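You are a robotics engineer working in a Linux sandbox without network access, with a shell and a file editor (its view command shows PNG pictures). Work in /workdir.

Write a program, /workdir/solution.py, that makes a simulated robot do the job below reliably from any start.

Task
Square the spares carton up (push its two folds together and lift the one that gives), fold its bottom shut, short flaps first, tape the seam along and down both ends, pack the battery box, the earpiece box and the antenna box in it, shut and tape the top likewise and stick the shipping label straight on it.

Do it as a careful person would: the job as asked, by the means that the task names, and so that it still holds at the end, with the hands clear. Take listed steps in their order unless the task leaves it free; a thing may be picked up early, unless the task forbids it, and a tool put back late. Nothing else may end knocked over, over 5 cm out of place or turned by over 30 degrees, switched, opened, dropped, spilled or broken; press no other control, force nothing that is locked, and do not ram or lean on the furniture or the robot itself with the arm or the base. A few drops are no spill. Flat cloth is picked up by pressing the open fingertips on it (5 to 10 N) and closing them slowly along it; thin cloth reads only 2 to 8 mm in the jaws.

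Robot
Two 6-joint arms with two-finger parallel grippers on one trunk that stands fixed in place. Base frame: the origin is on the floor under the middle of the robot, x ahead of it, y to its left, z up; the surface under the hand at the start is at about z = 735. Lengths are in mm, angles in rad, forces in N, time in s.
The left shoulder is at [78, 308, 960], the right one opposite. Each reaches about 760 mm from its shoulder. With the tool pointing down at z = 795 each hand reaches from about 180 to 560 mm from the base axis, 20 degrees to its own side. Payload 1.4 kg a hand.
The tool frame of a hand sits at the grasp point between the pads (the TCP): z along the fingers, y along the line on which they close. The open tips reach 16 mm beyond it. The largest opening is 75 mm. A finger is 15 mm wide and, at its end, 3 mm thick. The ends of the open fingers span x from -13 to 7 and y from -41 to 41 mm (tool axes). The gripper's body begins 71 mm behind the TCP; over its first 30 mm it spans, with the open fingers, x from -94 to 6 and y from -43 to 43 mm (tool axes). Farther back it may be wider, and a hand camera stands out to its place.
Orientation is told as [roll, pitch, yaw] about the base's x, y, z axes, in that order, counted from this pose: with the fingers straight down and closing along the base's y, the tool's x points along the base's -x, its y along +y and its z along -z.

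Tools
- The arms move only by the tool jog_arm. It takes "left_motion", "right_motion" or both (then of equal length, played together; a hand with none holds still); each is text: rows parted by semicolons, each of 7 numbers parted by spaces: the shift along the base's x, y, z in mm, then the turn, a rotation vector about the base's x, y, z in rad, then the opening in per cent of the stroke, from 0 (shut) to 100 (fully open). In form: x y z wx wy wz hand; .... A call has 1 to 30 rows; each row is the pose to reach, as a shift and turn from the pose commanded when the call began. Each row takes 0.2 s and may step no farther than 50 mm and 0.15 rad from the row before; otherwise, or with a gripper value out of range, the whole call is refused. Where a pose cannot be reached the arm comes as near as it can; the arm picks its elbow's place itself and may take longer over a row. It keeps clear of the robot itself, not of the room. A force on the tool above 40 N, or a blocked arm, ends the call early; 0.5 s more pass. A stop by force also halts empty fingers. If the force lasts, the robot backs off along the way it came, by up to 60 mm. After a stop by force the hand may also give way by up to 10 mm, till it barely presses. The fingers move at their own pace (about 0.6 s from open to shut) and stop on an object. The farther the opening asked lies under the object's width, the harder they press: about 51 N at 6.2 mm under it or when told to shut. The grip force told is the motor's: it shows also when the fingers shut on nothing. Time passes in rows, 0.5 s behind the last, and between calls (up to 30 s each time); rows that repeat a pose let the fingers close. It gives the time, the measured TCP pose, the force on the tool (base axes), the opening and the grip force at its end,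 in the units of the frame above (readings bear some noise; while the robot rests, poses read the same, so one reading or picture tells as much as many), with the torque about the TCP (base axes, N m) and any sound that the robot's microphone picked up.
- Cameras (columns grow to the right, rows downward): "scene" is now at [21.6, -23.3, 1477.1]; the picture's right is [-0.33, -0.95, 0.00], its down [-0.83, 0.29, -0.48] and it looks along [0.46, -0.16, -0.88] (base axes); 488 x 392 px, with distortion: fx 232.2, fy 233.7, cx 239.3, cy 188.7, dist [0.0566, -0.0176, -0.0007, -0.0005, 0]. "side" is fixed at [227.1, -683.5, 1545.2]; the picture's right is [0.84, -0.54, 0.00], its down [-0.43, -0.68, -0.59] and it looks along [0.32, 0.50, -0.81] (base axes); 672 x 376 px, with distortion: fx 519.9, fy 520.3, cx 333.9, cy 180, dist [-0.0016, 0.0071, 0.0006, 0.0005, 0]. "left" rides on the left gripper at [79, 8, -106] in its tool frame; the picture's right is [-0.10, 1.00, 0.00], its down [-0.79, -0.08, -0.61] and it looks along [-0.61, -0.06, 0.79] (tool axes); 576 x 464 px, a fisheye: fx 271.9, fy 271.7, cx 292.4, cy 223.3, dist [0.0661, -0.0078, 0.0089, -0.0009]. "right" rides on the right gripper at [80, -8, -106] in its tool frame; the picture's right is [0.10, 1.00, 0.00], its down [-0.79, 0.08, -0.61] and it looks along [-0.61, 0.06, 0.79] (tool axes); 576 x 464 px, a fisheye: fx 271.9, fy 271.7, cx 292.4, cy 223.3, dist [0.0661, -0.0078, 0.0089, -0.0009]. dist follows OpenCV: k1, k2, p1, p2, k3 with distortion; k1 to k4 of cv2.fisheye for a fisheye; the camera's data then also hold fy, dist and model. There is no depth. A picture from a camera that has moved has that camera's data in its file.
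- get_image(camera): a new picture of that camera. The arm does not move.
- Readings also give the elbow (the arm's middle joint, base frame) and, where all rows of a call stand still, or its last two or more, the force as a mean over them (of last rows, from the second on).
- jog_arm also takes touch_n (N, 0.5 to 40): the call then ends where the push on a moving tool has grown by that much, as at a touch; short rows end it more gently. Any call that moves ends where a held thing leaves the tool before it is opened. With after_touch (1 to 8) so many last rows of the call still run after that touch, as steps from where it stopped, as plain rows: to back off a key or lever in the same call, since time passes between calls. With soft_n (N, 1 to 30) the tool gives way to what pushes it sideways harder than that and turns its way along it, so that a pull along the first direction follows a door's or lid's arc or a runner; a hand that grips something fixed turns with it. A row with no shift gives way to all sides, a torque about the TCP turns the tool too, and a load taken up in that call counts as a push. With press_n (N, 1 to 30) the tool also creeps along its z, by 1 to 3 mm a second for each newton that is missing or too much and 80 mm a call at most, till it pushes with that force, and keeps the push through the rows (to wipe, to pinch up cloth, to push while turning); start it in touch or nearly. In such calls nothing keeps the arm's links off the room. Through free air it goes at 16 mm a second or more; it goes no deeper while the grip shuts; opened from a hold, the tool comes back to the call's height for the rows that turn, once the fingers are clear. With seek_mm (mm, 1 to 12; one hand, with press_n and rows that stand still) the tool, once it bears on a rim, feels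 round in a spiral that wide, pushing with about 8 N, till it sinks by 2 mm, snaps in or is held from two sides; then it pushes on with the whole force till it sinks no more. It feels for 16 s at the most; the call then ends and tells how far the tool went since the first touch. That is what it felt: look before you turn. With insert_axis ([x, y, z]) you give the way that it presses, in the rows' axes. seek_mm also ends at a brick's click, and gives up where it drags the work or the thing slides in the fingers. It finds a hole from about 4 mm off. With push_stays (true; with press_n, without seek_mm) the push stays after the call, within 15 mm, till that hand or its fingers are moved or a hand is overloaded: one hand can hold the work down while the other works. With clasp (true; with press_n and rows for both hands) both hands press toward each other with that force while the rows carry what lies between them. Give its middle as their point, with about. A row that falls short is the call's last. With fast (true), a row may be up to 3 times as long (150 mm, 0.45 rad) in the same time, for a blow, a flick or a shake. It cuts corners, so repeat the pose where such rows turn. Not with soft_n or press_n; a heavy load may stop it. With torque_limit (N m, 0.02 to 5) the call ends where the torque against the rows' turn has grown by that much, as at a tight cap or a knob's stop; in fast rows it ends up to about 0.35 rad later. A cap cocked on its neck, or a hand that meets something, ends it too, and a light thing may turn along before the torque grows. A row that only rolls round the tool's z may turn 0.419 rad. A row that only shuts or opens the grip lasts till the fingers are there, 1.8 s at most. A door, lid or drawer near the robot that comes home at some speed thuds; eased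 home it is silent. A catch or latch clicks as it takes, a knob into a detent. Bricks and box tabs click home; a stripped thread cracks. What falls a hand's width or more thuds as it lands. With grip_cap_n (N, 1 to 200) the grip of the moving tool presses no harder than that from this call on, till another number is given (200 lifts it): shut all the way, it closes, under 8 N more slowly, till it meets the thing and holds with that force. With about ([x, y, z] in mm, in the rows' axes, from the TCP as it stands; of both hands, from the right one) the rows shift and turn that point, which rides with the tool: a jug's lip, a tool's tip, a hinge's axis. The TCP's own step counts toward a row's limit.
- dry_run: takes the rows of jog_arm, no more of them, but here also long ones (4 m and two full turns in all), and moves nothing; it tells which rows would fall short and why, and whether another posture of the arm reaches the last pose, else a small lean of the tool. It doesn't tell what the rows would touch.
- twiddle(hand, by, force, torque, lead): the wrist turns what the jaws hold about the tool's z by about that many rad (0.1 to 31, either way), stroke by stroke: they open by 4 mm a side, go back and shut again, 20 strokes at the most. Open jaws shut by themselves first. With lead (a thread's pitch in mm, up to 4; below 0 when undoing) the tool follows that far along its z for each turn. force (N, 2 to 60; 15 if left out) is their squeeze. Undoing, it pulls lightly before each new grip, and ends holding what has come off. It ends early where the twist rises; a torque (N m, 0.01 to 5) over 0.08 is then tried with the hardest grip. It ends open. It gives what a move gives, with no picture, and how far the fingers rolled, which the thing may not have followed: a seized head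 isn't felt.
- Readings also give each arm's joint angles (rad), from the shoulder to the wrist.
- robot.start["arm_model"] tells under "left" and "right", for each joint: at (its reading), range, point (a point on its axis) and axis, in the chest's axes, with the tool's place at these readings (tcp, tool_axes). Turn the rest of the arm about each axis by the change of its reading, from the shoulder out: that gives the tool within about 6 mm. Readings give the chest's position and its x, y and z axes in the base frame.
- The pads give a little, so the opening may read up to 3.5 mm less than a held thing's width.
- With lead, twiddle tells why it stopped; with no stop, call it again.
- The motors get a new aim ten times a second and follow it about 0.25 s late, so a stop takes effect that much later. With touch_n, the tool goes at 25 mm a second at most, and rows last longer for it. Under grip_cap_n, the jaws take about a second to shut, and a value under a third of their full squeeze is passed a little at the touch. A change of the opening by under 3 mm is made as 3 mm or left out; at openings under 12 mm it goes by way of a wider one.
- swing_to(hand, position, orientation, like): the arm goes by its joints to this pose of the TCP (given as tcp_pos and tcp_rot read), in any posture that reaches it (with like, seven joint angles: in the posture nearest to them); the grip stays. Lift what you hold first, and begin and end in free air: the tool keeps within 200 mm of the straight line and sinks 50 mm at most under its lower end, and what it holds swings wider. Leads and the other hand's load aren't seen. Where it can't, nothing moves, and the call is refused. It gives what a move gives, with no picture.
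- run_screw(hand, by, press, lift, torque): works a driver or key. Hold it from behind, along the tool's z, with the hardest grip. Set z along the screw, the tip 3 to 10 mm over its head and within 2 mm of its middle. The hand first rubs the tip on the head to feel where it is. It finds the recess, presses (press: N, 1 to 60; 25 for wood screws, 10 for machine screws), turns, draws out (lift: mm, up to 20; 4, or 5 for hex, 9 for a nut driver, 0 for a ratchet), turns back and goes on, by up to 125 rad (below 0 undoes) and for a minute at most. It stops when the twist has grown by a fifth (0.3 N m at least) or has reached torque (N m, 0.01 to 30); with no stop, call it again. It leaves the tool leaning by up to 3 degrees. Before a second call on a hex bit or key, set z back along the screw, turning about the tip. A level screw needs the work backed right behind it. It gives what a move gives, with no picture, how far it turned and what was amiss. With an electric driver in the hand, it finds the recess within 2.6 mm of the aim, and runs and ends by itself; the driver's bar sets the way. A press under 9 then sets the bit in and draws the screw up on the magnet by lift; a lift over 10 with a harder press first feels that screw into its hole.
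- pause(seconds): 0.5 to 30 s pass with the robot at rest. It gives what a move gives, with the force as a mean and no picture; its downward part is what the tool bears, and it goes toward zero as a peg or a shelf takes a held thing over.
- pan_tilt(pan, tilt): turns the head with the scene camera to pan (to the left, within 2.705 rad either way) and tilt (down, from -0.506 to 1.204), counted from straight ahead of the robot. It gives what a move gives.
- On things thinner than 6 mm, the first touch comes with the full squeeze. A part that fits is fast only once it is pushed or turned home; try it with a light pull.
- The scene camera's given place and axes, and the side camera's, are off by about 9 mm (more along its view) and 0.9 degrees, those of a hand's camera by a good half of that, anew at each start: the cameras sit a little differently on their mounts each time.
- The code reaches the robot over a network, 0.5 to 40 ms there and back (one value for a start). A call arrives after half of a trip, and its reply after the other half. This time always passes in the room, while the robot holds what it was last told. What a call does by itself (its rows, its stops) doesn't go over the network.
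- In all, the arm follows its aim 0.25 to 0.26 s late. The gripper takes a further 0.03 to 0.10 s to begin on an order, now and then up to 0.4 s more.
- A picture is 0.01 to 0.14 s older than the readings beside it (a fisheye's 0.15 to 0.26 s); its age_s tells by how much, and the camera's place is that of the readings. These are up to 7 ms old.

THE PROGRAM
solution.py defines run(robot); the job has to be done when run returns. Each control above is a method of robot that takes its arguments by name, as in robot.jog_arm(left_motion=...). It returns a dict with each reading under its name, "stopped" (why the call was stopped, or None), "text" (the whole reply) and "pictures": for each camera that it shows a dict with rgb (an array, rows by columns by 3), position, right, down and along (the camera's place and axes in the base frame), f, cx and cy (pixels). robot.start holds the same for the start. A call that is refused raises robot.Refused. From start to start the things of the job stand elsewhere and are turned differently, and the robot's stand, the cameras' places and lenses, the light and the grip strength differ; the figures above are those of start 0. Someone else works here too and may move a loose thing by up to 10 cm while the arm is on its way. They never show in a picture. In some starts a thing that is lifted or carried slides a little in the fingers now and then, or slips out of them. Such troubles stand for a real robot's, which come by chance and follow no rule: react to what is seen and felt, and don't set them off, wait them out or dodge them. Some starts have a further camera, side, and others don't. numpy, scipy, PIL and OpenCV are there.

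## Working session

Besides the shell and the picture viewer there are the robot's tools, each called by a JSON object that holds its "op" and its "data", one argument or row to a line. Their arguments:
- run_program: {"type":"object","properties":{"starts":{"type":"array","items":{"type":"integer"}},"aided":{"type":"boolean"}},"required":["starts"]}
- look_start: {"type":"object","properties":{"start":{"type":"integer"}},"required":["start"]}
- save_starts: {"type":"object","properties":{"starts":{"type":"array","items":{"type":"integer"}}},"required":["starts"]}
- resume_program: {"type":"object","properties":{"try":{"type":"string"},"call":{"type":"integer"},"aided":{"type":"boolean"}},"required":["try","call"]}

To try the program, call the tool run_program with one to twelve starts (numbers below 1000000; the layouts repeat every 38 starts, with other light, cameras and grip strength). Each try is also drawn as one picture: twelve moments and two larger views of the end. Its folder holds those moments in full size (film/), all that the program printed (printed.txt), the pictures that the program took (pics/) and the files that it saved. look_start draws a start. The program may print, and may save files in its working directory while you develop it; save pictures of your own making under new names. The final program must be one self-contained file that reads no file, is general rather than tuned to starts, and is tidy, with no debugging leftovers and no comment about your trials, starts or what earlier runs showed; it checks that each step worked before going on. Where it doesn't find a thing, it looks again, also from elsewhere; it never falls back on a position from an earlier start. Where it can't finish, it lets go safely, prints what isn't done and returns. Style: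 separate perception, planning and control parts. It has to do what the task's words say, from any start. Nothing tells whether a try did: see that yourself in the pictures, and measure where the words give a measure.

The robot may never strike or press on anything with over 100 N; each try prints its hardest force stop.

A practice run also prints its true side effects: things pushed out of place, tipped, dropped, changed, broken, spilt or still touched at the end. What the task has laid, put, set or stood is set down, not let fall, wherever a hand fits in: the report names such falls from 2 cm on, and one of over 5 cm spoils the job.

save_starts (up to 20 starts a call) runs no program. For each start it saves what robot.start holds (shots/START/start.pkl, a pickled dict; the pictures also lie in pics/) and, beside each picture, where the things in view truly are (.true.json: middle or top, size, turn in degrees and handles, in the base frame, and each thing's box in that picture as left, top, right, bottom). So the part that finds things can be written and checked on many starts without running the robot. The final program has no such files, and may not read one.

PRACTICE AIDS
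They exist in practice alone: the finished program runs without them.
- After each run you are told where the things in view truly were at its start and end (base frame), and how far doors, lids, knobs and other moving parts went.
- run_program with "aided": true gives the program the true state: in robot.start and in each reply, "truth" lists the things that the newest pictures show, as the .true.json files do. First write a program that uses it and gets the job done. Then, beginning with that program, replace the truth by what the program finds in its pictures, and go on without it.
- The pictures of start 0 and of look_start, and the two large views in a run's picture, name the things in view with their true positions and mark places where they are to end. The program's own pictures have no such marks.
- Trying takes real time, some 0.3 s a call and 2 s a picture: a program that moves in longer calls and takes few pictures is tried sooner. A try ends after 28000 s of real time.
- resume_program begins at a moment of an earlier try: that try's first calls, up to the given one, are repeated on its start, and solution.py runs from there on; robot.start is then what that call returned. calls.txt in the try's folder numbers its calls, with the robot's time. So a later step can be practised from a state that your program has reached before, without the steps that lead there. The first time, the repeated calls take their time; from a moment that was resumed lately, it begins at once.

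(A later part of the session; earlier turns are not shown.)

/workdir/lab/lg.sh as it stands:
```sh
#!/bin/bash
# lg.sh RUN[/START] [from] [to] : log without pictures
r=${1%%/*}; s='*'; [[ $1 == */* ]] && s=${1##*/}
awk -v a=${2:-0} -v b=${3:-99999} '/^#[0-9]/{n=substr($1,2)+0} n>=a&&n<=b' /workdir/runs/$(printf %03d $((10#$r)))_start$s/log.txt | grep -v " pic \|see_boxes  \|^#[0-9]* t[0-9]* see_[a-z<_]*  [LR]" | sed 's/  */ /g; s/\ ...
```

```bash
cd /workdir && cat src/things.py; cat lab/pk.py
```

```text
from geometry import *

# ======================================================================================================================
# The things of the job
# ======================================================================================================================

TABLE = 735.0
HALF_LONG, HALF_WIDE, FLAP = 123.5, 88.5, 85.0          # the carton's outside
RIM_BOTTOM_UP, RIM_UPRIGHT = 920.0, 836.0               # height of the upper flaps' creases
SIDES = {'left': -EX, 'right': EX, 'front': -EY, 'back': EY}
SHORT_FLAPS, LONG_FLAPS = ('right', 'left'), ('back', 'front')
BOX_SIZES = {'battery box': (90, 52, 28), 'earpiece box': (70, 50, 32), 'antenna box': (120, 34, 26)}
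BOX_SIDES = {'battery box': -1, 'earpiece box': 1, 'antenna box': 0}            # where they go, across the carton
LABEL_LONG, LABEL_WIDE, FEEDER_TOP = 114.0, 76.0, 810.0


def sheet(corner, one_way, other_way):
    return np.array([corner, corner + one_way, corner + one_way + other_way, corner + other_way])


def at_spots(spots, points):
    """Where points of a thing (k, 3) lie when it stands at each of these spots (..., 3: x, y, yaw)."""
    return spots[..., None, :] * vec(1, 1, 0) + TABLE * EZ + points @ rz(-spots[..., 2])


@dataclass(frozen=True)
class Placed:
    """A thing's place on the table. Its own axes are a (along it), b (across it) and z."""
    x: float
    y: float
    yaw: float

    @property
    def xy(self):
        return vec(self.x, self.y)

    @property
    def spot(self):
        return vec(self.x, self.y, self.yaw)

    @property
    def R(self):
        return rz(self.yaw)

    @property
    def a(self):
        return self.R[:, 0]

    @property
    def b(self):
        return self.R[:, 1]

    @property
    def origin(self):
        return vec(self.x, self.y, TABLE)

    def at(self, along, across=0.0, up=0.0):
        return self.world(vec(along, across, up))

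    def world(self, points):
        return self.origin + points @ self.R.T

    def local(self, points):
        return (points - self.origin) @ self.R

    def put(self, spot):
        return replace(self, x=spot.x, y=spot.y, yaw=spot.yaw)

    def shifted(self, shift):
        return replace(self, x=self.x + shift[0], y=self.y + shift[1])

    def toward(self, spot, share):
        x, y = self.xy + (spot.xy - self.xy) * share
        return replace(self, x=x, y=y, yaw=self.yaw + wrapped(spot.yaw - self.yaw) * share)

    def near(self, spot, distance, angle):
        return norm(self.xy - spot.xy) < distance and abs(wrapped(self.yaw - spot.yaw)) < angle

    def block(self, middle, half):
        return Block(self.at(*middle), self.R, half)

    def faces(self):
        return np.concatenate([block.faces() for block in self.blocks()])


@dataclass(frozen=True)
class Table(Placed):
    """The table, placed by its front left corner."""

    def faces(self):
        return self.world(sheet(ZERO, 300 * EX, -800 * EY))[None]

    def blocks(self):
        return [self.block((450, -900, -35), (450, 900, 35))]

    def inside(self, points):
        """How far points lie from the front and left edges."""
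        local = self.local(points)
        return np.minimum(local[..., 0], -local[..., 1])


@dataclass(frozen=True)
class Leaflet(Placed):
    """The leaflet, placed by the middle of its foot; it leans back along a."""

    def faces(self):
        return self.world(sheet(-210 * EY, 420 * EY, vec(67, 0, 132)))[None]

    def blocks(self):
        return [Block(self.at(93, 0, 120), self.R @ ry(27), (30, 210, 150))]


@dataclass(frozen=True)
class Feeder(Placed):
    """The label feeder, placed by the middle of the label that it offers at its end toward -a."""

    def blocks(self):
        return [self.block((26, 0, 37.5), (59, 60, 37.5)), self.block((-45, 0, 75), (12, LABEL_WIDE / 2, 2))]

    def faces(self):
        """Its body, without the label's free end."""
        return self.blocks()[0].faces()


@dataclass(frozen=True)
class Label(Placed):
    z: float = FEEDER_TOP

    def faces(self):
        corner = vec(-LABEL_LONG / 2, -LABEL_WIDE / 2, self.z - TABLE)
        return self.world(sheet(corner, LABEL_LONG * EX, LABEL_WIDE * EY))[None]

    def blocks(self):
        return [self.block((0, 0, self.z - TABLE), (LABEL_LONG / 2, LABEL_WIDE / 2, 1))]


@dataclass(frozen=True)
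class Box(Placed):
    name: str = ''
    floor: float = TABLE

    @property
    def size(self):
        return vec(*BOX_SIZES[self.name])

    def blocks(self):
        return [self.block((0, 0, self.floor - TABLE + self.size[2] / 2), self.size / 2)]


@dataclass(frozen=True)
class Gun(Placed):
    """The tape gun, lying on its side; a points from the handle to the roller and b to the roll and the blade."""
    MIDDLE = 29.0
    ROLL, ROLLER, HANDLE = vec(31, 7.5, 0), vec(140, -49.5, 0), vec(-93, -17, 0)
    GRIP, BALANCE, WEIGHT = vec(-54, -17, -4), vec(33, -5, 0), 4.4
    BALLS = vec((31, 7.5, 0, 58), (140, -49.5, 15, 14), (140, -49.5, -15, 14), (120, -35, 15, 18), (120, -35, -15, 18),
                (92, -25, 0, 30), (-90, -17, 0, 18), (-115, -17, 0, 18), (-140, -17, 0, 18))

    @property
    def origin(self):
        return vec(self.x, self.y, TABLE + self.MIDDLE)

    def blocks(self):
        return [self.block(self.HANDLE, (60, 11, 16)), Disc(self.world(self.ROLL), 55, self.MIDDLE),
                self.block((112, -35, 0), (42, 28, self.MIDDLE))]

    def faces(self):
        """The handle and the roll."""
        rim = self.ROLL + 24 * EZ + 55 * rz(np.arange(14) * 30.0)[:, :, 0]
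        top = [[self.ROLL + 24 * EZ, *rim[i:i + 3]] for i in range(0, 12, 2)]
        side = [sheet(rim[i], rim[i + 1] - rim[i], -48 * EZ) for i in range(12)]
        return np.concatenate([self.blocks()[0].faces(), self.world(np.array(top + side))])


@dataclass(frozen=True)
class Tube(Placed):
    """The carton as it lies, placed by the middle of the long wall on the table; its top flaps point along b.

    Its short walls lean toward a and rise by the angle: that is 2 when it is flat and 90 when it is square.
    """
    angle: float = 2.0
    HALF_FLOOR, WALL, HALF_DEEP = 120.0, 170.0, 136.0

    def section(self):
        """The corners of its outside, from the fold at -a round by the table."""
        rise = vec(cos(self.angle), 0, sin(self.angle)) * self.WALL + vec(0, 0, 7)
        foot = vec(self.HALF_FLOOR + 3 * sin(self.angle), 0, 0)
        return np.array([-foot, foot, foot + rise, -foot + rise])

    def faces(self):
        corners = self.section() - self.HALF_DEEP * EY
        sides = np.roll(corners, -1, 0) - corners
        return self.world(np.array([sheet(c, side, 2 * self.HALF_DEEP * EY) for c, side in zip(corners, sides)]))

    def blocks(self):
        low, high = self.section().min(0), self.section().max(0)
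        return [self.block((low + high) / 2, (high - low) / 2 + self.HALF_DEEP * EY)]


@dataclass(frozen=True)
class Carton(Placed):
    """The carton as it stands, placed by the middle of its rim, with the angles of its upper flaps.

    A flap stands up at 0 and lies flat at 90. The skew turns the short walls out of square.
    """
    rim: float = RIM_BOTTOM_UP
    skew: float = 0.0
    left: float = 0.0
    right: float = 0.0
    front: float = 0.0
    back: float = 0.0

    @property
    def origin(self):
        return vec(self.x, self.y, self.rim)

    @property
    def play(self):
        """About how far it may be out of square: a taped bottom or folded flaps hold it."""
        return 4.0 if self.rim == RIM_BOTTOM_UP and self.left + self.right < 120 else 0.5

    def crease(self, side):
        """The middle of a flap's crease, axes there (outward, along it, up), and its half length."""
        short = side in SHORT_FLAPS
        outward = self.R @ rz(self.skew * short) @ SIDES[side]
        reach = self.R @ rz(self.skew * (not short)) @ SIDES[side] * ((HALF_LONG if short else HALF_WIDE) - 2)
        middle = self.origin + reach + (-2 if short else 2) * EZ
        return middle, frame(EZ, outward), HALF_WIDE if short else HALF_LONG

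    def wall(self, side):
        middle, R, half = self.crease(side)
        height = middle[2] - TABLE
        return Block(middle - height / 2 * EZ, R, (2, half, height / 2))

    def flap(self, side):
        middle, R, half = self.crease(side)
        R = R @ ry(-getattr(self, side))
        return Block(middle + R[:, 2] * FLAP / 2, R, (2, half - 4, FLAP / 2))

    def blocks(self, without=()):
        return [part(side) for side in SIDES if side not in without for part in (self.wall, self.flap)]

    def body(self):
        """The carton up to its rim, as one block."""
        height = self.rim + 4 - TABLE
        return self.block((0, 0, 4 - height / 2), (HALF_LONG, HALF_WIDE, height / 2))

    def faces(self):
        return np.array([block.faces()[1] for block in self.blocks()] + [self.body().faces()[4]])

    def shut(self):
        return replace(self, left=90, right=90, front=90, back=90)
"""pk.py RUN/START [from to]: packing in the true carton's axes"""
from vv import *
def pk(r,a=0,b=9999):
    T={}; last={}; A=Arms.__new__(Arms); j=job_at(r); K=None
    for n,f,kw,st,who in stream(rundir(r)+'/hist.pkl'):
        now={x['name']:x for x in st.get('truth') or []}; o=[]
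        k=true_carton(S,now) if now else None
        if isinstance(k,Carton): K=k
        if K is None or not a<=n<=b or not who.split('<')[0] in('put_box','take_box','grip_box','let_go','put_box_back') or f!='jog_arm': continue
        A.state=st; tip=A.point('left')
        for k in BOX_SIZES:
            if k in now:
                t=now[k]; v=np.r_[K.local(vec(*t['centre']))[:2],t['centre'][2],wrapped(t['yaw']-K.yaw,180),t['tilt']]
                if k not in last or np.abs(v-last[k]).max()>2.5:
                    if 'put_box' in who or abs(v[0])<120 and abs(v[1])<85: o.append('%s %d %d %d y%d t%d'%(k[:3],*v))
                    elif norm(tip-t['centre'])<120: o.append('(%s tip %d %d %d t%d)'%(k[:3],*(tip-t['centre'])@rz(t['yaw']),t['tilt']))
                    last[k]=v
        print(n,who[:3],'%d %d %d w%.0f'%(*K.local(tip)[:2],tip[2],A.width('left')),*o,st.get('heard',''),(st['stopped'] or '')[-30:])
if __name__=='__main__': pk(sys.argv[1],*map(int,sys.argv[2:]))
```

```bash
cd /workdir && cat src/geometry.py
```

```text
"""Squares a flat carton up, tapes its bottom, packs three boxes, tapes the top and sticks the label on.

Lengths are in mm and forces in N. Angles are in degrees, but for those of the joints, which are in rad.
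The parts: geometry, the things of the job, perception, planning, control, and the steps of the job.
"""
import re
from contextlib import suppress
from dataclasses import dataclass, replace
from functools import partial
from itertools import combinations, permutations, product

import cv2
import numpy as np
from scipy.optimize import least_squares
from scipy.spatial.transform import Rotation

# ======================================================================================================================
# Geometry
# ======================================================================================================================

EX, EY, EZ = np.eye(3)
ZERO = np.zeros(3)
DOWN = np.diag([-1.0, 1.0, -1.0])                       # tool axes with the fingers straight down
AHEAD = np.array([[0, 0, 1.0], [0, 1, 0], [-1, 0, 0]])  # tool axes with all joints at zero
HANDS = ('left', 'right')
OTHER = {'left': 'right', 'right': 'left'}
ARM_FOOT = {'left': np.array([60.0, 300.0, 960.0]), 'right': np.array([60.0, -300.0, 960.0])}
LOWEST = np.array([-2.58, -1.535, -1.535, -1.535, -1.535, -2.059])
HIGHEST = np.array([2.58, 2.059, 1.483, 1.535, 1.535, 2.059])
UPPER_ARM, FOREARM, FOREARM_BEND = 264.0, np.hypot(245, 60), np.arctan2(60, 245)
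TIP = 16.0                                              # from the TCP to the fingertips
HAND_CAMERA = np.array([79.0, 0.0, -106.0])             # in tool axes
STROKE = 0.75                                           # mm of opening for one per cent


class Failed(Exception):
    """A step could not be done; the text says what was amiss."""


@dataclass(frozen=True)
class Flaw:
    """How an arm differs from what its motors read: by an angle in each joint, and by a shift as a whole."""
    angles: np.ndarray
    shift: np.ndarray


FLAWS = dict.fromkeys(HANDS, Flaw(np.zeros(6), ZERO))   # as far as they have been measured


def vec(*numbers):
    return np.array(numbers, float)


def norm(v):
    return np.linalg.norm(v, axis=-1)


def unit(v):
    return v / norm(v)[..., None]


def sin(angle):
    return np.sin(np.radians(angle))


def cos(angle):
    return np.cos(np.radians(angle))


def ramp(value, low, high):
    return np.clip((value - low) / (high - low), 0, 1)


def heading(v):
    return np.degrees(np.arctan2(v[1], v[0]))


def wrapped(angle, period=360):
    return (angle + period / 2) % period - period / 2


def spin(axis, radians):
    """Rotation matrices about a coordinate axis, for one angle or an array of them."""
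    c, s = np.cos(radians), np.sin(radians)
    R = np.zeros(np.shape(radians) + (3, 3))
    i, j = (axis + 1) % 3, (axis + 2) % 3
    R[..., axis, axis], R[..., i, i], R[..., j, j], R[..., j, i], R[..., i, j] = 1, c, c, s, -s
    return R


def rx(angle):
    return spin(0, np.radians(angle))


def ry(angle):
    return spin(1, np.radians(angle))


def rz(angle):
    return spin(2, np.radians(angle))


def from_rotvec(v):
    return Rotation.from_rotvec(v).as_matrix()


def rotvec(R):
    return Rotation.from_matrix(R).as_rotvec()


def frame(z, x):
    """Axes with this z, and with their x as near to this x as can be."""
    z = unit(z)
    x = unit(x - z * (x @ z))
    return np.column_stack([x, np.cross(z, x), z])


def attitude(tilt, toward, roll=0.0):
    """Tool axes: the fingers tilted from straight down toward a heading, then rolled about themselves."""
    return rz(toward) @ ry(-np.asarray(tilt)) @ DOWN @ rz(roll)


def grid(*choices):
    """One column for each list of choices, with a row for each of their combinations."""
    return np.array(list(product(*choices)), float).T


def between(a, b, share):
    """The pose a share of the way from pose a to pose b."""
    return a[0] + (b[0] - a[0]) * share, from_rotvec(rotvec(b[1] @ a[1].T) * share) @ a[1]


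def outline(faces, count=10):
    """Points on the edges of faces."""
    share = np.linspace(0, 1, count, endpoint=False)[:, None, None, None]
    return (faces * (1 - share) + np.roll(faces, -1, 1) * share).reshape(-1, 3)


def links(hand, joints):
    """Shoulder, elbow, start of the forearm, wrist, wrist hub and TCP, and the tool's axes, for joints (..., 6)."""
    R = spin(2, joints[..., 0])
    shoulder = ARM_FOOT[hand] + FLAWS[hand].shift + R @ vec(20, 0, 0)
    R = R @ spin(1, joints[..., 1])
    elbow = shoulder + R @ vec(0, 0, UPPER_ARM)
    R = R @ spin(1, joints[..., 2])
    fore, wrist = elbow + R @ vec(40, 0, 55), elbow + R @ vec(245, 0, 60)
    R = R @ spin(1, joints[..., 3])
    hub = wrist + R @ vec(74, 0, 0)
    R = R @ spin(2, -joints[..., 4]) @ spin(0, joints[..., 5])
    return shoulder, elbow, fore, wrist, hub, hub + R @ vec(166.3, 0, -44), R @ AHEAD


def tool_pose(hand, joints):
    return links(hand, joints)[5:]


def solve(hand, p, R):
    """The joints for tool poses (..., 3), (..., 3, 3), and their least margin to a limit: below 0 is out of reach."""
    hub = p - 166.3 * R[..., 2] - 44 * R[..., 0] - ARM_FOOT[hand] - FLAWS[hand].shift
    swing = np.arctan2(hub[..., 1], hub[..., 0])
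    M = spin(2, -swing) @ R @ AHEAD.T
    pitch = np.arctan2(-M[..., 2, 0], M[..., 0, 0])
    out, up = np.hypot(hub[..., 0], hub[..., 1]) - 20 - 74 * np.cos(pitch), hub[..., 2] + 74 * np.sin(pitch)
    span = np.hypot(out, up)
    bend = np.arccos(np.clip((span ** 2 - UPPER_ARM ** 2 - FOREARM ** 2) / (2 * UPPER_ARM * FOREARM), -1, 1))
    shoulder = np.arctan2(out, up) - np.arctan2(FOREARM * np.sin(bend), UPPER_ARM + FOREARM * np.cos(bend))
    elbow = bend - np.pi / 2 + FOREARM_BEND
    joints = np.stack([swing, shoulder, elbow, pitch - shoulder - elbow, -np.arcsin(np.clip(M[..., 1, 0], -1, 1)),
                       np.arctan2(-M[..., 1, 2], M[..., 1, 1])], -1)
    motors = joints - FLAWS[hand].angles
    margin = np.minimum(motors - LOWEST, HIGHEST - motors).min(-1)
    return joints, np.minimum(margin, (UPPER_ARM + FOREARM - 8 - span) / 100)


def true_joints(hand, p, R):
    """Where the joints really are when this tool pose is read."""
    return solve(hand, p + FLAWS[hand].shift, R)[0] + FLAWS[hand].angles


def jacobian(hand, joints):
    """6 x 6: the TCP's shift and turn for a unit turn of each joint."""
    shoulder, elbow, _, wrist, hub, p, R = links(hand, joints)
    pitch_axis = spin(2, joints[0]) @ EY
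    axes = [EZ, pitch_axis, pitch_axis, pitch_axis, np.cross(pitch_axis, unit(hub - wrist)), R[:, 2]]
    at = [ARM_FOOT[hand] + FLAWS[hand].shift, shoulder, elbow, wrist, hub, hub]
    return np.column_stack([np.r_[np.cross(axis, p - point), axis] for axis, point in zip(axes, at)])


def beyond(points, half):
    """How far points lie outside a box with these half sizes round the origin; below 0 is inside."""
    excess = np.abs(points) - half
    return norm(np.maximum(excess, 0)) + np.minimum(excess.max(-1), 0)


class Block:
    """A box in the room: its middle, its axes and its half sizes."""

    def __init__(self, middle, R, half):
        self.middle, self.R, self.half = np.array(middle, float), R, np.array(half, float)

    def gap(self, points):
        return beyond((points - self.middle) @ self.R, self.half)

    def grown(self, by):
        """The block with its upright sides set farther out."""
        return Block(self.middle, self.R, self.half + (by, by, 0))

    def sunk(self, depth):
        return Block(self.middle - depth * EZ, self.R, self.half)

    def faces(self):
        """The six faces, each as four corners."""
        square = vec((-1, -1), (1, -1), (1, 1), (-1, 1))
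        unit_faces = np.array([np.insert(square, axis, side, 1) for axis in range(3) for side in (-1, 1)])
        return self.middle + (unit_faces * self.half) @ self.R.T


class Disc:
    """A round thing that lies flat."""

    def __init__(self, middle, radius, half_height):
        self.middle, self.half = middle, vec(radius, half_height)

    def gap(self, points):
        off = points - self.middle
        return beyond(np.stack([norm(off[..., :2]), off[..., 2]], -1), self.half)


class Balls:
    """A body in the room, covered by balls."""

    def __init__(self, middles, radii):
        self.middles, self.radii = middles.reshape(-1, 3), np.broadcast_to(radii, middles.shape[:-1]).ravel()

    def gap(self, points):
        squares = (points ** 2).sum(-1)[..., None] - 2 * points @ self.middles.T + (self.middles ** 2).sum(-1)
        return (np.sqrt(np.maximum(squares, 0)) - self.radii).min(-1)


PLATFORM = Block((-32, 0, 593), np.eye(3), (200, 390, 300))
MAST = Block((0, 0, 1250), np.eye(3), (50, 50, 350))
HAND_BALLS = vec((-44, 0, -200, 42), (-44, 0, -150, 42), (-66, 0, -92, 42), (-26, 0, -92, 42),
                 (79, 0, -106, 20), (35, 0, -125, 14))
FINGER_BALLS = vec((-3, 2, 9, 8), (-8, 5, -8, 13), (-18, 9, -32, 20), (-34, 12, -58, 26), (-7, 17, -62, 16),
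                   (-78, 10, -63, 17))
ARM_RADII = vec(40, 40, 40, 40, 37, 37, 37, 37, 40, 39)


def tool_balls(grip, held=None):
    """Balls (x, y, z, radius in tool axes) that cover the hand at this opening, and what it holds."""
    finger = FINGER_BALLS + vec(0, grip * STROKE / 2, 0, 0)
    return np.vstack([HAND_BALLS, finger, finger * vec(1, -1, 1, 1)] + ([] if held is None else [held]))


def arm_balls(hand, joints, tool):
    """The middles (..., n, 3) and radii (n) of balls that cover an arm, from the shoulder out, and its tool."""
    shoulder, elbow, fore, wrist, hub, p, R = links(hand, joints)
    motor = hub + 70 * np.cross(unit(hub - wrist), spin(2, joints[..., 0]) @ EY)
    arm = [shoulder + (elbow - shoulder) * share for share in (0.3, 0.55, 0.8, 1)]
    arm += [fore + (wrist - fore) * share for share in (0, 0.25, 0.5, 0.75, 1)] + [motor]
    middles = np.concatenate([np.stack(arm, -2), p[..., None, :] + tool[:, :3] @ np.swapaxes(R, -1, -2)], -2)
    return middles, np.r_[ARM_RADII, tool[:, 3]]
```

```bash
cd /workdir && W=170 lab/lg.sh 102/13 380 430; echo; W=170 lab/lg.sh 102/15 165 225
```

```text
#380 t721 roll R[491 -356 910] F[-5 5 0] 
#381 t724 roll L[327 -130 930] F[-10 15 -1] R[476 -335 906] F[9 -12 -1] | 462 -185 -53.0 B sk-0.6 LRFB 90 90 90 90
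#382 t725 roll L[327 -130 953] F[-9 13 -2] R[476 -335 930] F[5 -7 -1] | 458 -188 -52.0 B sk-0.6 LRFB 90 90 90 90
#383 t726 roll L[327 -128 973] F[-3 5 -2] R[476 -334 951] F[5 -7 -1] | 450 -192 -52.0 B sk-0.6 LRFB ? ? 90 ?
#384 t726 roll L[318 -115 986] F[-2 5 1] R[464 -322 969] F[7 -9 0] | 426 -190 -52.0 B sk-0.6 LRFB ? ? 90 ?
#385 t728 roll L[306 -80 995] F[0 1 1] R[438 -297 972] F[6 -9 -1] | 381 -176 -56.0 B sk-0.6 LRFB ? ? ? 90
#386 t730 roll L[262 -64 990] F[-1 5 3] R[378 -291 966] F[7 -9 -1] | 334 -163 -61.0 B sk-0.6 LRFB ? 90 ? ?
#387 t731 roll L[266 -62 983] F[-2 7 3] R[384 -288 960] F[5 -8 0] | 335 -162 -61.0 B sk-0.6 LRFB ? ? ? 90
#388 t732 roll L[287 -45 969] F[-8 11 -1] R[408 -269 952] F[2 -8 0] | 350 -150 -60.0 B sk-0.6 LRFB ? ? ? ?
#389 t733 roll L[296 -41 945] F[-5 8 1] R[416 -265 927] F[2 -9 1] | 346 -152 -61.0 B sk-0.6 LRFB ? ? ? ?
#390 t734 roll L[295 -40 910] F[-5 9 2] R[410 -266 899] F[4 -6 3] | 334 -158 -63.0 B sk-0.6 LRFB ? ? ? ?
#391 t735 roll L[295 -39 909] F[-5 10 3] R[410 -266 896] F[2 -6 4] 
#392 t736 roll L[317 -26 909] F[-8 10 0] R[433 -252 896] F[1 -8 3] | 348 -150 -63.0 B sk-0.6 LRFB ? ? ? ?
#393 t737 roll L[341 -13 904] F[-7 9 0] R[457 -239 894] F[4 -9 3] | 364 -142 -63.0 B sk-0.6 LRFB ? ? ? ?
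#394 t738 roll L[364 2 894] F[-9 10 -2] R[480 -225 886] F[0 -5 3] | 379 -132 -63.0 B sk-0.6 LRFB ? ? ? 1
#395 t740 roll L[388 16 874] F[-10 10 0] R[508 -206 868] F[3 -10 1] | 399 -120 -61.0 B sk-0.6 LRFB ? ? ? 1
#396 t741 roll L[408 25 849] F[-5 7 2] R[529 -196 843] F[6 -9 0] | 416 -113 -61.0 B sk-0.6 LRFB ? ? ? 1
#397 t742 roll L[420 30 814] F[-6 10 2] R[537 -193 807] F[1 -7 0] | 427 -108 -62.0 U sk-0.6 LRFB 2 0 ? 1
#398 t744 roll L[423 31 777] F[-4 9 1] R[538 -192 772] F[0 -8 4] | 432 -104 -63.0 U sk-0.6 LRFB 2 -0 ? 1
#399 t745 roll L[417 33 774] F[0 0 2] R[544 -194 768] F[-4 0 2] 
#400 t746 roll L[404 60 801] F[2 -1 -4] R[537 -230 778] F[-5 1 -1] 
== 6 turn the carton over @400 t746 cpu97 real861
 SEE carton 433 -101 -62.2 B sk-0.8 LRFB 90 90 90 90 | true 432 -102 -63.0 U sk-0.6 LRFB 2 -0 1 ?
 TAPED (-100, 0, 4) 0.025
== 7 pack the boxes @404 t751 cpu97 real865
 SEE carton 433 -101 -61.7 U sk-0.6 LRFB 1 1 1 1 | true 432 -102 -63.0 U sk-0.6 LRFB 2 -0 1 ?
 SEE battery box 356 122 146.8 | true 357 121 146.0
!! Trouble: the earpiece box was not found.
#422 t768 let_go L[508 28 978] F[-1 1 0] w75.0 
#423 t768 let_go L[508 28 978] F[-1 1 -1] w75.0 
#424 t770 let_go L[497 38 1030] F[-1 1 0] w75.0 
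== 7 pack the boxes @424 t770 cpu99 real880
 SEE carton 433 -102 -61.5 U sk-0.8 LRFB 1 2 2 1 | true 432 -102 -63.0 U sk-0.6 LRFB 2 -0 1 ?
 SEE battery box 356 122 146.7 | true 357 121 146.0

#165 t271 overfold R[450 -307 942] F[3 0 0] 
== 2 square the carton up @165 t271 cpu38 real363
 SEE carton 456 -86 -91.4 <94.1 | true 452 -87 -91.0 <94.0
== 3 stand the carton on end @168 t275 cpu38 real366
 SEE carton 456 -86 -91.4 <94.1 | true 452 -87 -91.0 <94.0
#170 t282 stand_up L[278 -23 919] F[-2 3 2] w52.7 
#171 t284 stand_up L[328 -66 915] F[0 1 1] w18.6 
#172 t286 stand_up L[333 -67 942] F[0 0 -2] w4.1 | 444 -87 -90.0 <94.2
#173 t292 stand_up L[418 -102 1040] F[-5 7 -2] w3.2 | tilt 71 w [87.5]
#174 t295 stand_up L[491 -57 998] F[-2 1 1] w3.2 | 422 -104 -57.0 B sk-3.4 LRFB 0 -0 0 1
#175 t297 stand_up L[466 -20 1046] F[-4 2 -3] w30.0 
== 3 stand the carton on end @175 t297 cpu40 real389
 SEE carton 429 -104 -57.2 B sk-3.6 LRFB 0 0 -1 1 | true 420 -99 -57.0 B sk-3.4 LRFB 0 -0 0 ?
== 4 fold the bottom shut @177 t302 cpu41 real394
 SEE carton 429 -103 -57.5 B sk-3.8 LRFB 0 -0 -1 1 | true 420 -99 -57.0 B sk-3.4 LRFB 0 -0 0 ?
#179 t306 fold_short_flap R[492 -213 1044] F[0 0 2] | 422 -104 -57.0 B sk-3.4 LRFB 0 -0 0 1
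#180 t311 fold_short_flap R[449 -137 955] F[4 3 6] | 425 -102 -58.0 B sk-2.6 LRFB 0 75 0 -1
#181 t313 fold_short_flap R[457 -139 961] F[-2 -2 1] | 424 -102 -58.0 B sk-2.7 LRFB 0 74 0 -1
#182 t314 overfold_flap R[460 -140 959] F[-3 -4 2] 
#183 t315 overfold_flap R[453 -138 945] F[3 0 3] | 424 -102 -58.0 B sk-2.3 LRFB 0 87 0 -1
#184 t316 overfold_flap R[455 -140 944] F[-2 -1 3] | 425 -102 -58.0 B sk-2.3 LRFB 0 89 0 -1
#185 t318 overfold_flap R[466 -158 882] F[1 2 2] | 425 -102 -58.0 B sk-2.3 LRFB 0 147 0 -1
#186 t328 overfold_flap pause 
#187 t332 fold_short_flap R[466 -162 997] F[0 2 -1] | 432 -112 -58.0 B sk-2.3 LRFB 0 93 0 -1
== 4 fold the bottom shut @187 t332 cpu43 real422
 SEE carton 438 -112 -57.3 B sk-2.7 LRFB 0 96 -1 0 | true 430 -109 -58.0 B sk-2.3 LRFB 0 93 0 ?
#190 t343 fold_short_flap R[370 15 1040] F[2 0 1] | 432 -112 -58.0 B sk-2.3 LRFB 0 93 0 -1
#191 t347 fold_short_flap R[410 -60 955] F[-6 3 6] | 434 -110 -58.0 B sk-2.4 LRFB 70 116 0 -1
#192 t349 fold_short_flap R[412 -51 963] F[-6 -2 1] | 434 -112 -58.0 B sk-1.7 LRFB 68 89 0 -1
#193 t350 overfold_flap R[414 -52 955] F[-1 0 5] | 434 -112 -58.0 B sk-1.7 LRFB 75 89 0 -1
#194 t351 overfold_flap R[415 -53 942] F[0 0 3] | 434 -112 -58.0 B sk-1.7 LRFB 89 89 0 -1
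#195 t354 overfold_flap R[403 -35 879] F[2 -2 3] | 428 -99 -56.0 B sk-1.7 LRFB 138 89 0 -1
#196 t364 overfold_flap pause 
#197 t368 fold_short_flap R[398 -34 992] F[1 0 -1] | 425 -90 -56.0 B sk-2.3 LRFB 81 96 0 -1
== 4 fold the bottom shut @197 t368 cpu46 real455
 SEE carton 431 -89 -55.3 B sk-2.7 LRFB 84 96 -1 -1 | true 423 -87 -56.0 B sk-2.3 LRFB 81 96 0 ?
#200 t379 pinch L[449 10 1043] F[-6 3 -4] w45.1 | 425 -90 -56.0 B sk-2.3 LRFB 81 96 0 -1
#201 t380 pinch L[452 10 1000] F[3 0 3] w45.1 
#202 t382 pinch L[452 10 999] F[0 0 2] w2.7 | 420 -93 -56.0 B sk-2.2 LRFB 81 89 0 0
#203 t384 tow L[481 -42 999] F[-4 3 -2] w2.7 | 476 -148 -42.0 B sk-2.3 LRFB 81 89 0 0
#204 t386 unpinch L[482 -43 996] F[-1 1 0] w44.8 
#205 t387 unpinch L[454 -19 1037] F[2 -1 1] w44.8 
== 4 fold the bottom shut @205 t387 cpu48 real478
 SEE carton 483 -149 -41.7 B sk-2.6 LRFB 84 96 -1 -1 | true 474 -147 -42.0 B sk0.0 LRFB ? 89 0 ?
#208 t394 fold_long_flap L[489 -37 1035] F[-4 5 -1] | 476 -148 -42.0 B sk-2.3 LRFB 81 89 0 0
#209 t395 fold_long_flap L[488 -35 1017] F[-1 -1 13] | 476 -148 -42.0 B sk-2.3 LRFB 81 89 0 -1
#210 t397 fold_long_flap L[452 -74 1006] F[-2 4 11] | 474 -150 -42.0 B sk-2.3 LRFB 81 89 0 30
#211 t398 fold_long_flap L[451 -76 1006] F[-2 5 10] | 474 -150 -42.0 B sk-2.3 LRFB 82 89 0 31
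#212 t399 fold_long_flap L[446 -81 1001] F[0 3 17] | 472 -152 -42.0 B sk-2.4 LRFB 82 89 -0 34
!! Trouble: the back flap does not give.
#213 t400 let_go L[440 -90 989] F[3 -4 3] | 476 -152 -42.0 B sk-2.3 LRFB 86 89 -0 51
#214 t401 let_go L[398 -89 1009] F[2 0 1] | 436 -161 -29.0 B sk-2.2 LRFB 82 89 -0 31
#215 t403 let_go L[381 -85 1069] F[1 0 -1] | 435 -160 -28.0 B sk-2.1 LRFB 81 89 -0 27
== 4 fold the bottom shut @215 t403 cpu50 real492
 SEE carton 440 -163 -29.7 B sk-2.1 LRFB 84 96 -0 29 | true 432 -159 -28.0 B sk-2.1 LRFB 81 89 -0 ?
#218 t411 fold_short_flap R[468 -198 992] F[3 2 1] | 435 -160 -28.0 B sk-2.1 LRFB 81 89 -0 27
#219 t412 overfold_flap R[457 -198 945] F[0 0 1] | 435 -161 -28.0 B sk-2.1 LRFB 81 90 -0 27
#220 t413 overfold_flap R[459 -200 934] F[-6 -3 -1] | 435 -161 -28.0 B sk-2.1 LRFB 81 98 -0 27
#221 t416 overfold_flap R[482 -214 876] F[-7 -1 3] | 435 -161 -28.0 B sk-2.2 LRFB 84 147 -0 27
#222 t426 overfold_flap pause 
#223 t430 fold_short_flap R[489 -214 1003] F[-2 -1 -1] | 460 -171 -26.0 B sk-1.7 LRFB 81 89 -0 26
== 4 fold the bottom shut @223 t430 cpu52 real516
 SEE carton 466 -171 -26.2 B sk-2.1 LRFB 84 91 -1 29 | true 457 -170 -26.0 B sk0.0 LRFB 81 89 -0 ?
```

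```bash
cd /workdir && W=260 lab/lg.sh 102/23 417 470
```

```text
 SEE carton 484 -155 -44.8 U sk-2.7 LRFB 92 95 54 54 | true 480 -156 -45.0 U sk0.0 LRFB ? 91 53 ?
== 9 tape the top @417 t862 cpu79 real981
 SEE carton 484 -155 -44.8 U sk-2.7 LRFB 92 95 55 54 | true 480 -156 -45.0 U sk0.0 LRFB ? 91 53 ?
 SEE gun 377 -571 40.9 | true 371 -577 41.0
#420 t866 take_gun R[330 -628 828] F[-1 3 1] w44.5 | 480 -156 -45.0 U sk1.8 LRFB ? ? 53 ?
#422 t868 take_gun R[330 -629 758] F[-1 2 2] w44.5 | 480 -156 -45.0 U sk1.8 LRFB ? ? ? ?
#423 t870 take_gun R[329 -629 756] F[-1 1 1] w21.8 
#424 t871 take_gun R[330 -627 779] F[1 -1 -6] w21.8 | 480 -156 -45.0 U sk1.8 LRFB ? ? 53 ?
#425 t872 tape R[331 -627 840] F[2 -3 -6] w21.8 
#426 t876 hold_seam L[410 -98 939] F[2 -4 0] w74.9 | 480 -156 -45.0 U sk1.8 LRFB 89 91 53 53
#428 t878 hold_seam L[408 -98 866] F[-1 1 8] w74.9 | 480 -156 -45.0 U sk1.8 LRFB 90 91 82 81
#429 t879 hold_seam L[401 -94 851] F[0 0 19] w74.9 | 480 -156 -45.0 U sk1.8 LRFB 90 91 90 90
#430 t886 sight R[538 -210 1096] F[1 1 -3] w21.8 
 ROLLER read [95.7 1.8 50.5] seen [94.2 -1.2 49.1] true [92.3 -2.2 51.4] [13.3 0.2 -0. ]
#433 t889 move R[590 -259 999] F[0 0 -1] w21.8 
 aim [161.5 -48. 14. ] read [164. -2. -44.] F [0. 1. -1.] true [166. 0. -47.] [13. 1. -0.] 
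#434 t890 move R[582 -253 989] F[2 0 -4] w21.8 
 aim [152.5 -48. 14. ] read [152. -5. -53.] F [-0. -0. 1.] true [156. -1. -62.] [13. 1. 1.] 
#435 t891 move R[571 -236 995] F[7 -5 -4] w21.8 {'heard': 'rip'} 
 aim [136.5 -46. 14. -6.5] read [126. 0. -48.] F [-6. -0. -0.] true [138. 5. -55.] [13. 2. -0.] rip
#437 t892 move R[568 -234 1003] F[6 -5 -4] w21.8 
 aim [136.5 -36. 15. -6.5] read [126. -2. -41.] F [-6. -1. 1.] true [137. 1. -48.] [13. 1. -0.] 
#439 t893 move R[568 -234 1021] F[4 -4 -6] w21.8 {'heard': 'snap, rip'} 
 aim [136.5 -18. 15. -6.5] read [126. -3. -23.] F [-6. -1. 2.] true [135. 0. -29.] [13. 1. -0.] snap, rip
#441 t897 move R[532 -193 1063] F[4 0 -1] w21.8 {'heard': 'rip'} 
 aim [115.5 17. 26. 0. 3. ] read [116. 3. 23.] F [-1. -2. -1.] true [120. 9. 17.] [25. 2. -1.] rip
#442 t898 move R[524 -194 1062] F[5 0 3] w21.8 
 aim [113.5 17. 26. 0. 7. ] read [110. -7. 15.] F [-1. -2. -4.] true [115. 0. 17.] [25. 1. 1.] 
#444 t900 move R[500 -169 1059] F[2 -1 3] w21.8 {'heard': 'rip'} 
 aim [90. 17. 29.5 -0.5 7.5] read [85. -9. 14.] F [-0. 1. -7.] true [93. -3. 17.] [28. -0. 0.] rip
#445 t902 move R[464 -126 1052] F[2 0 3] w21.8 {'heard': 'rip'} 
 aim [50. 17. 35. -0.5 7.5] read [51. -5. 13.] F [-1. -0. -6.] true [59. 3. 17.] [34. 0. 0.] rip
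#446 t904 run L[376 -21 889] F[3 -3 -3] w74.9 
#447 t906 run L[566 -21 918] F[1 0 -2] | 483 -157 -45.0 U sk1.8 LRFB 90 91 90 90
#449 t908 move R[431 -89 1050] F[1 1 2] w21.8 {'heard': 'rip'} 
 aim [10. 17. 36.9 -0.5 7.5] read [9. -3. 13.] F [-1. -0. -6.] true [15. 4. 17.] [36. -1. 1.] rip
#450 t910 move R[394 -51 1046] F[1 0 2] w21.8 {'heard': 'rip'} 
 aim [-35. 17. 39. -0.5 7.5] read [-36. -2. 12.] F [-0. -0. -6.] true [-31. 7. 18.] [39. -1. 1.] rip
#451 t912 move R[354 -14 1042] F[0 -1 4] w21.8 {'heard': 'rip'} 
 aim [-80. 17. 41.1 -0.5 7.5] read [-79. -4. 12.] F [-0. 0. -6.] true [-75. 5. 17.] [41. -1. 1.] rip
#452 t914 run L[524 -109 843] F[-2 2 19] 
#453 t916 move R[331 9 1038] F[0 -2 4] w21.8 {'heard': 'rip'} 
 aim [-112. 17. 42. 0. 6.5] read [-105. -5. 13.] F [-1. -0. -5.] true [-103. 4. 17.] [43. -1. 0.] rip
#454 t917 move R[315 27 1037] F[-1 -3 0] w21.8 
 aim [-128. 17. 42. 0. 6.5] read [-127. -3. 12.] F [-0. 0. -5.] true [-125. 6. 17.] [44. -1. 1.] 
#455 t918 move R[301 36 1010] F[0 -1 -5] w21.8 
 aim [-140. 17. 42. 0. 6.5] read [-148. -19. -16.] F [-0. -0. 0.] true [-148. -10. -15.] [41. -6. 3.] 
#456 t920 move R[298 37 1006] F[0 0 -3] w21.8 
 aim [-142.5 -18. 43. ] read [-143. 0. -17.] F [-0. -1. 1.] true [-143. 10. -15.] [44. 1. 2.] 
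#457 t920 move R[298 35 1003] F[0 -2 -2] w21.8 
 aim [-139.5 -18. 43. ] read [-142. -2. -19.] F [0. 0. -0.] true [-142. 7. -18.] [44. 1. 1.] 
#458 t922 move R[300 25 997] F[-4 4 -2] w21.8 {'heard': 'rip'} 
 aim [-136.5 -20. 43. 6.5 1.5] read [-131. -12. -24.] F [7. 2. -2.] true [-139. 1. -22.] [44. 0. 2.] rip
#459 t923 move R[302 30 984] F[-5 2 -3] w21.8 {'heard': 'rip'} 
 aim [-136.5 -34. 44. 6.5 1. ] read [-132. -7. -35.] F [8. 2. -2.] true [-139. 6. -35.] [44. 0. 2.] rip
#460 t923 move R[304 31 979] F[-4 4 -3] w21.8 
 aim [-136.5 -40. 44. 6.5 1. ] read [-132. -5. -40.] F [8. 2. -2.] true [-140. 9. -41.] [44. 1. 1.] 
#461 t924 move R[311 27 983] F[-5 8 -5] w21.8 {'heard': 'snap'} 
 aim [-136.5 -40. 41. 6.5 1. ] read [-132. -3. -41.] F [7. 1. -1.] true [-140. 9. -42.] [41. 0. 2.] snap
#462 t926 move R[302 41 1014] F[1 -1 -4] w21.8 {'right hand out of reach, approached as far as the arm can': 'row 8 (row 8: the arm would meet the other arm; short by 17.0 mm and 0.0 rad)'} 
!! Trouble: a move ended early: right hand out of reach, approached as far as the arm can: row 8 (row 8: the arm would meet the other arm; short by 17.0 mm and 0.0 rad).
#463 t927 put_gun_back R[302 41 1014] F[1 1 -6] w21.8 {'right hand out of reach, approached as far as the arm can': 'row 1 (row 1: the arm would meet the other arm; short by 29.0 mm and 0.087 rad)'} 
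!! Trouble: a move ended early: right hand out of reach, approached as far as the arm can: row 1 (row 1: the arm would meet the other arm; short by 29.0 mm and 0.087 rad).
#464 t928 let_go R[304 43 1029] F[1 0 -2] w44.9 | 483 -158 -45.0 U sk1.8 LRFB 90 91 90 90
#465 t930 let_go L[527 -112 856] F[3 -1 -1] 
#466 t932 let_go L[530 -69 874] F[4 -2 -2] 
#467 t933 let_go L[530 -53 935] F[-1 -1 -2] | 481 -156 -45.0 U sk1.8 LRFB 90 91 90 90
#468 t934 let_go R[304 43 1029] F[1 0 -2] w44.9 
#469 t935 let_go R[270 21 1068] F[2 2 0] w44.9 
#470 t937 let_go R[255 10 1129] F[2 0 -1] w44.9 
```

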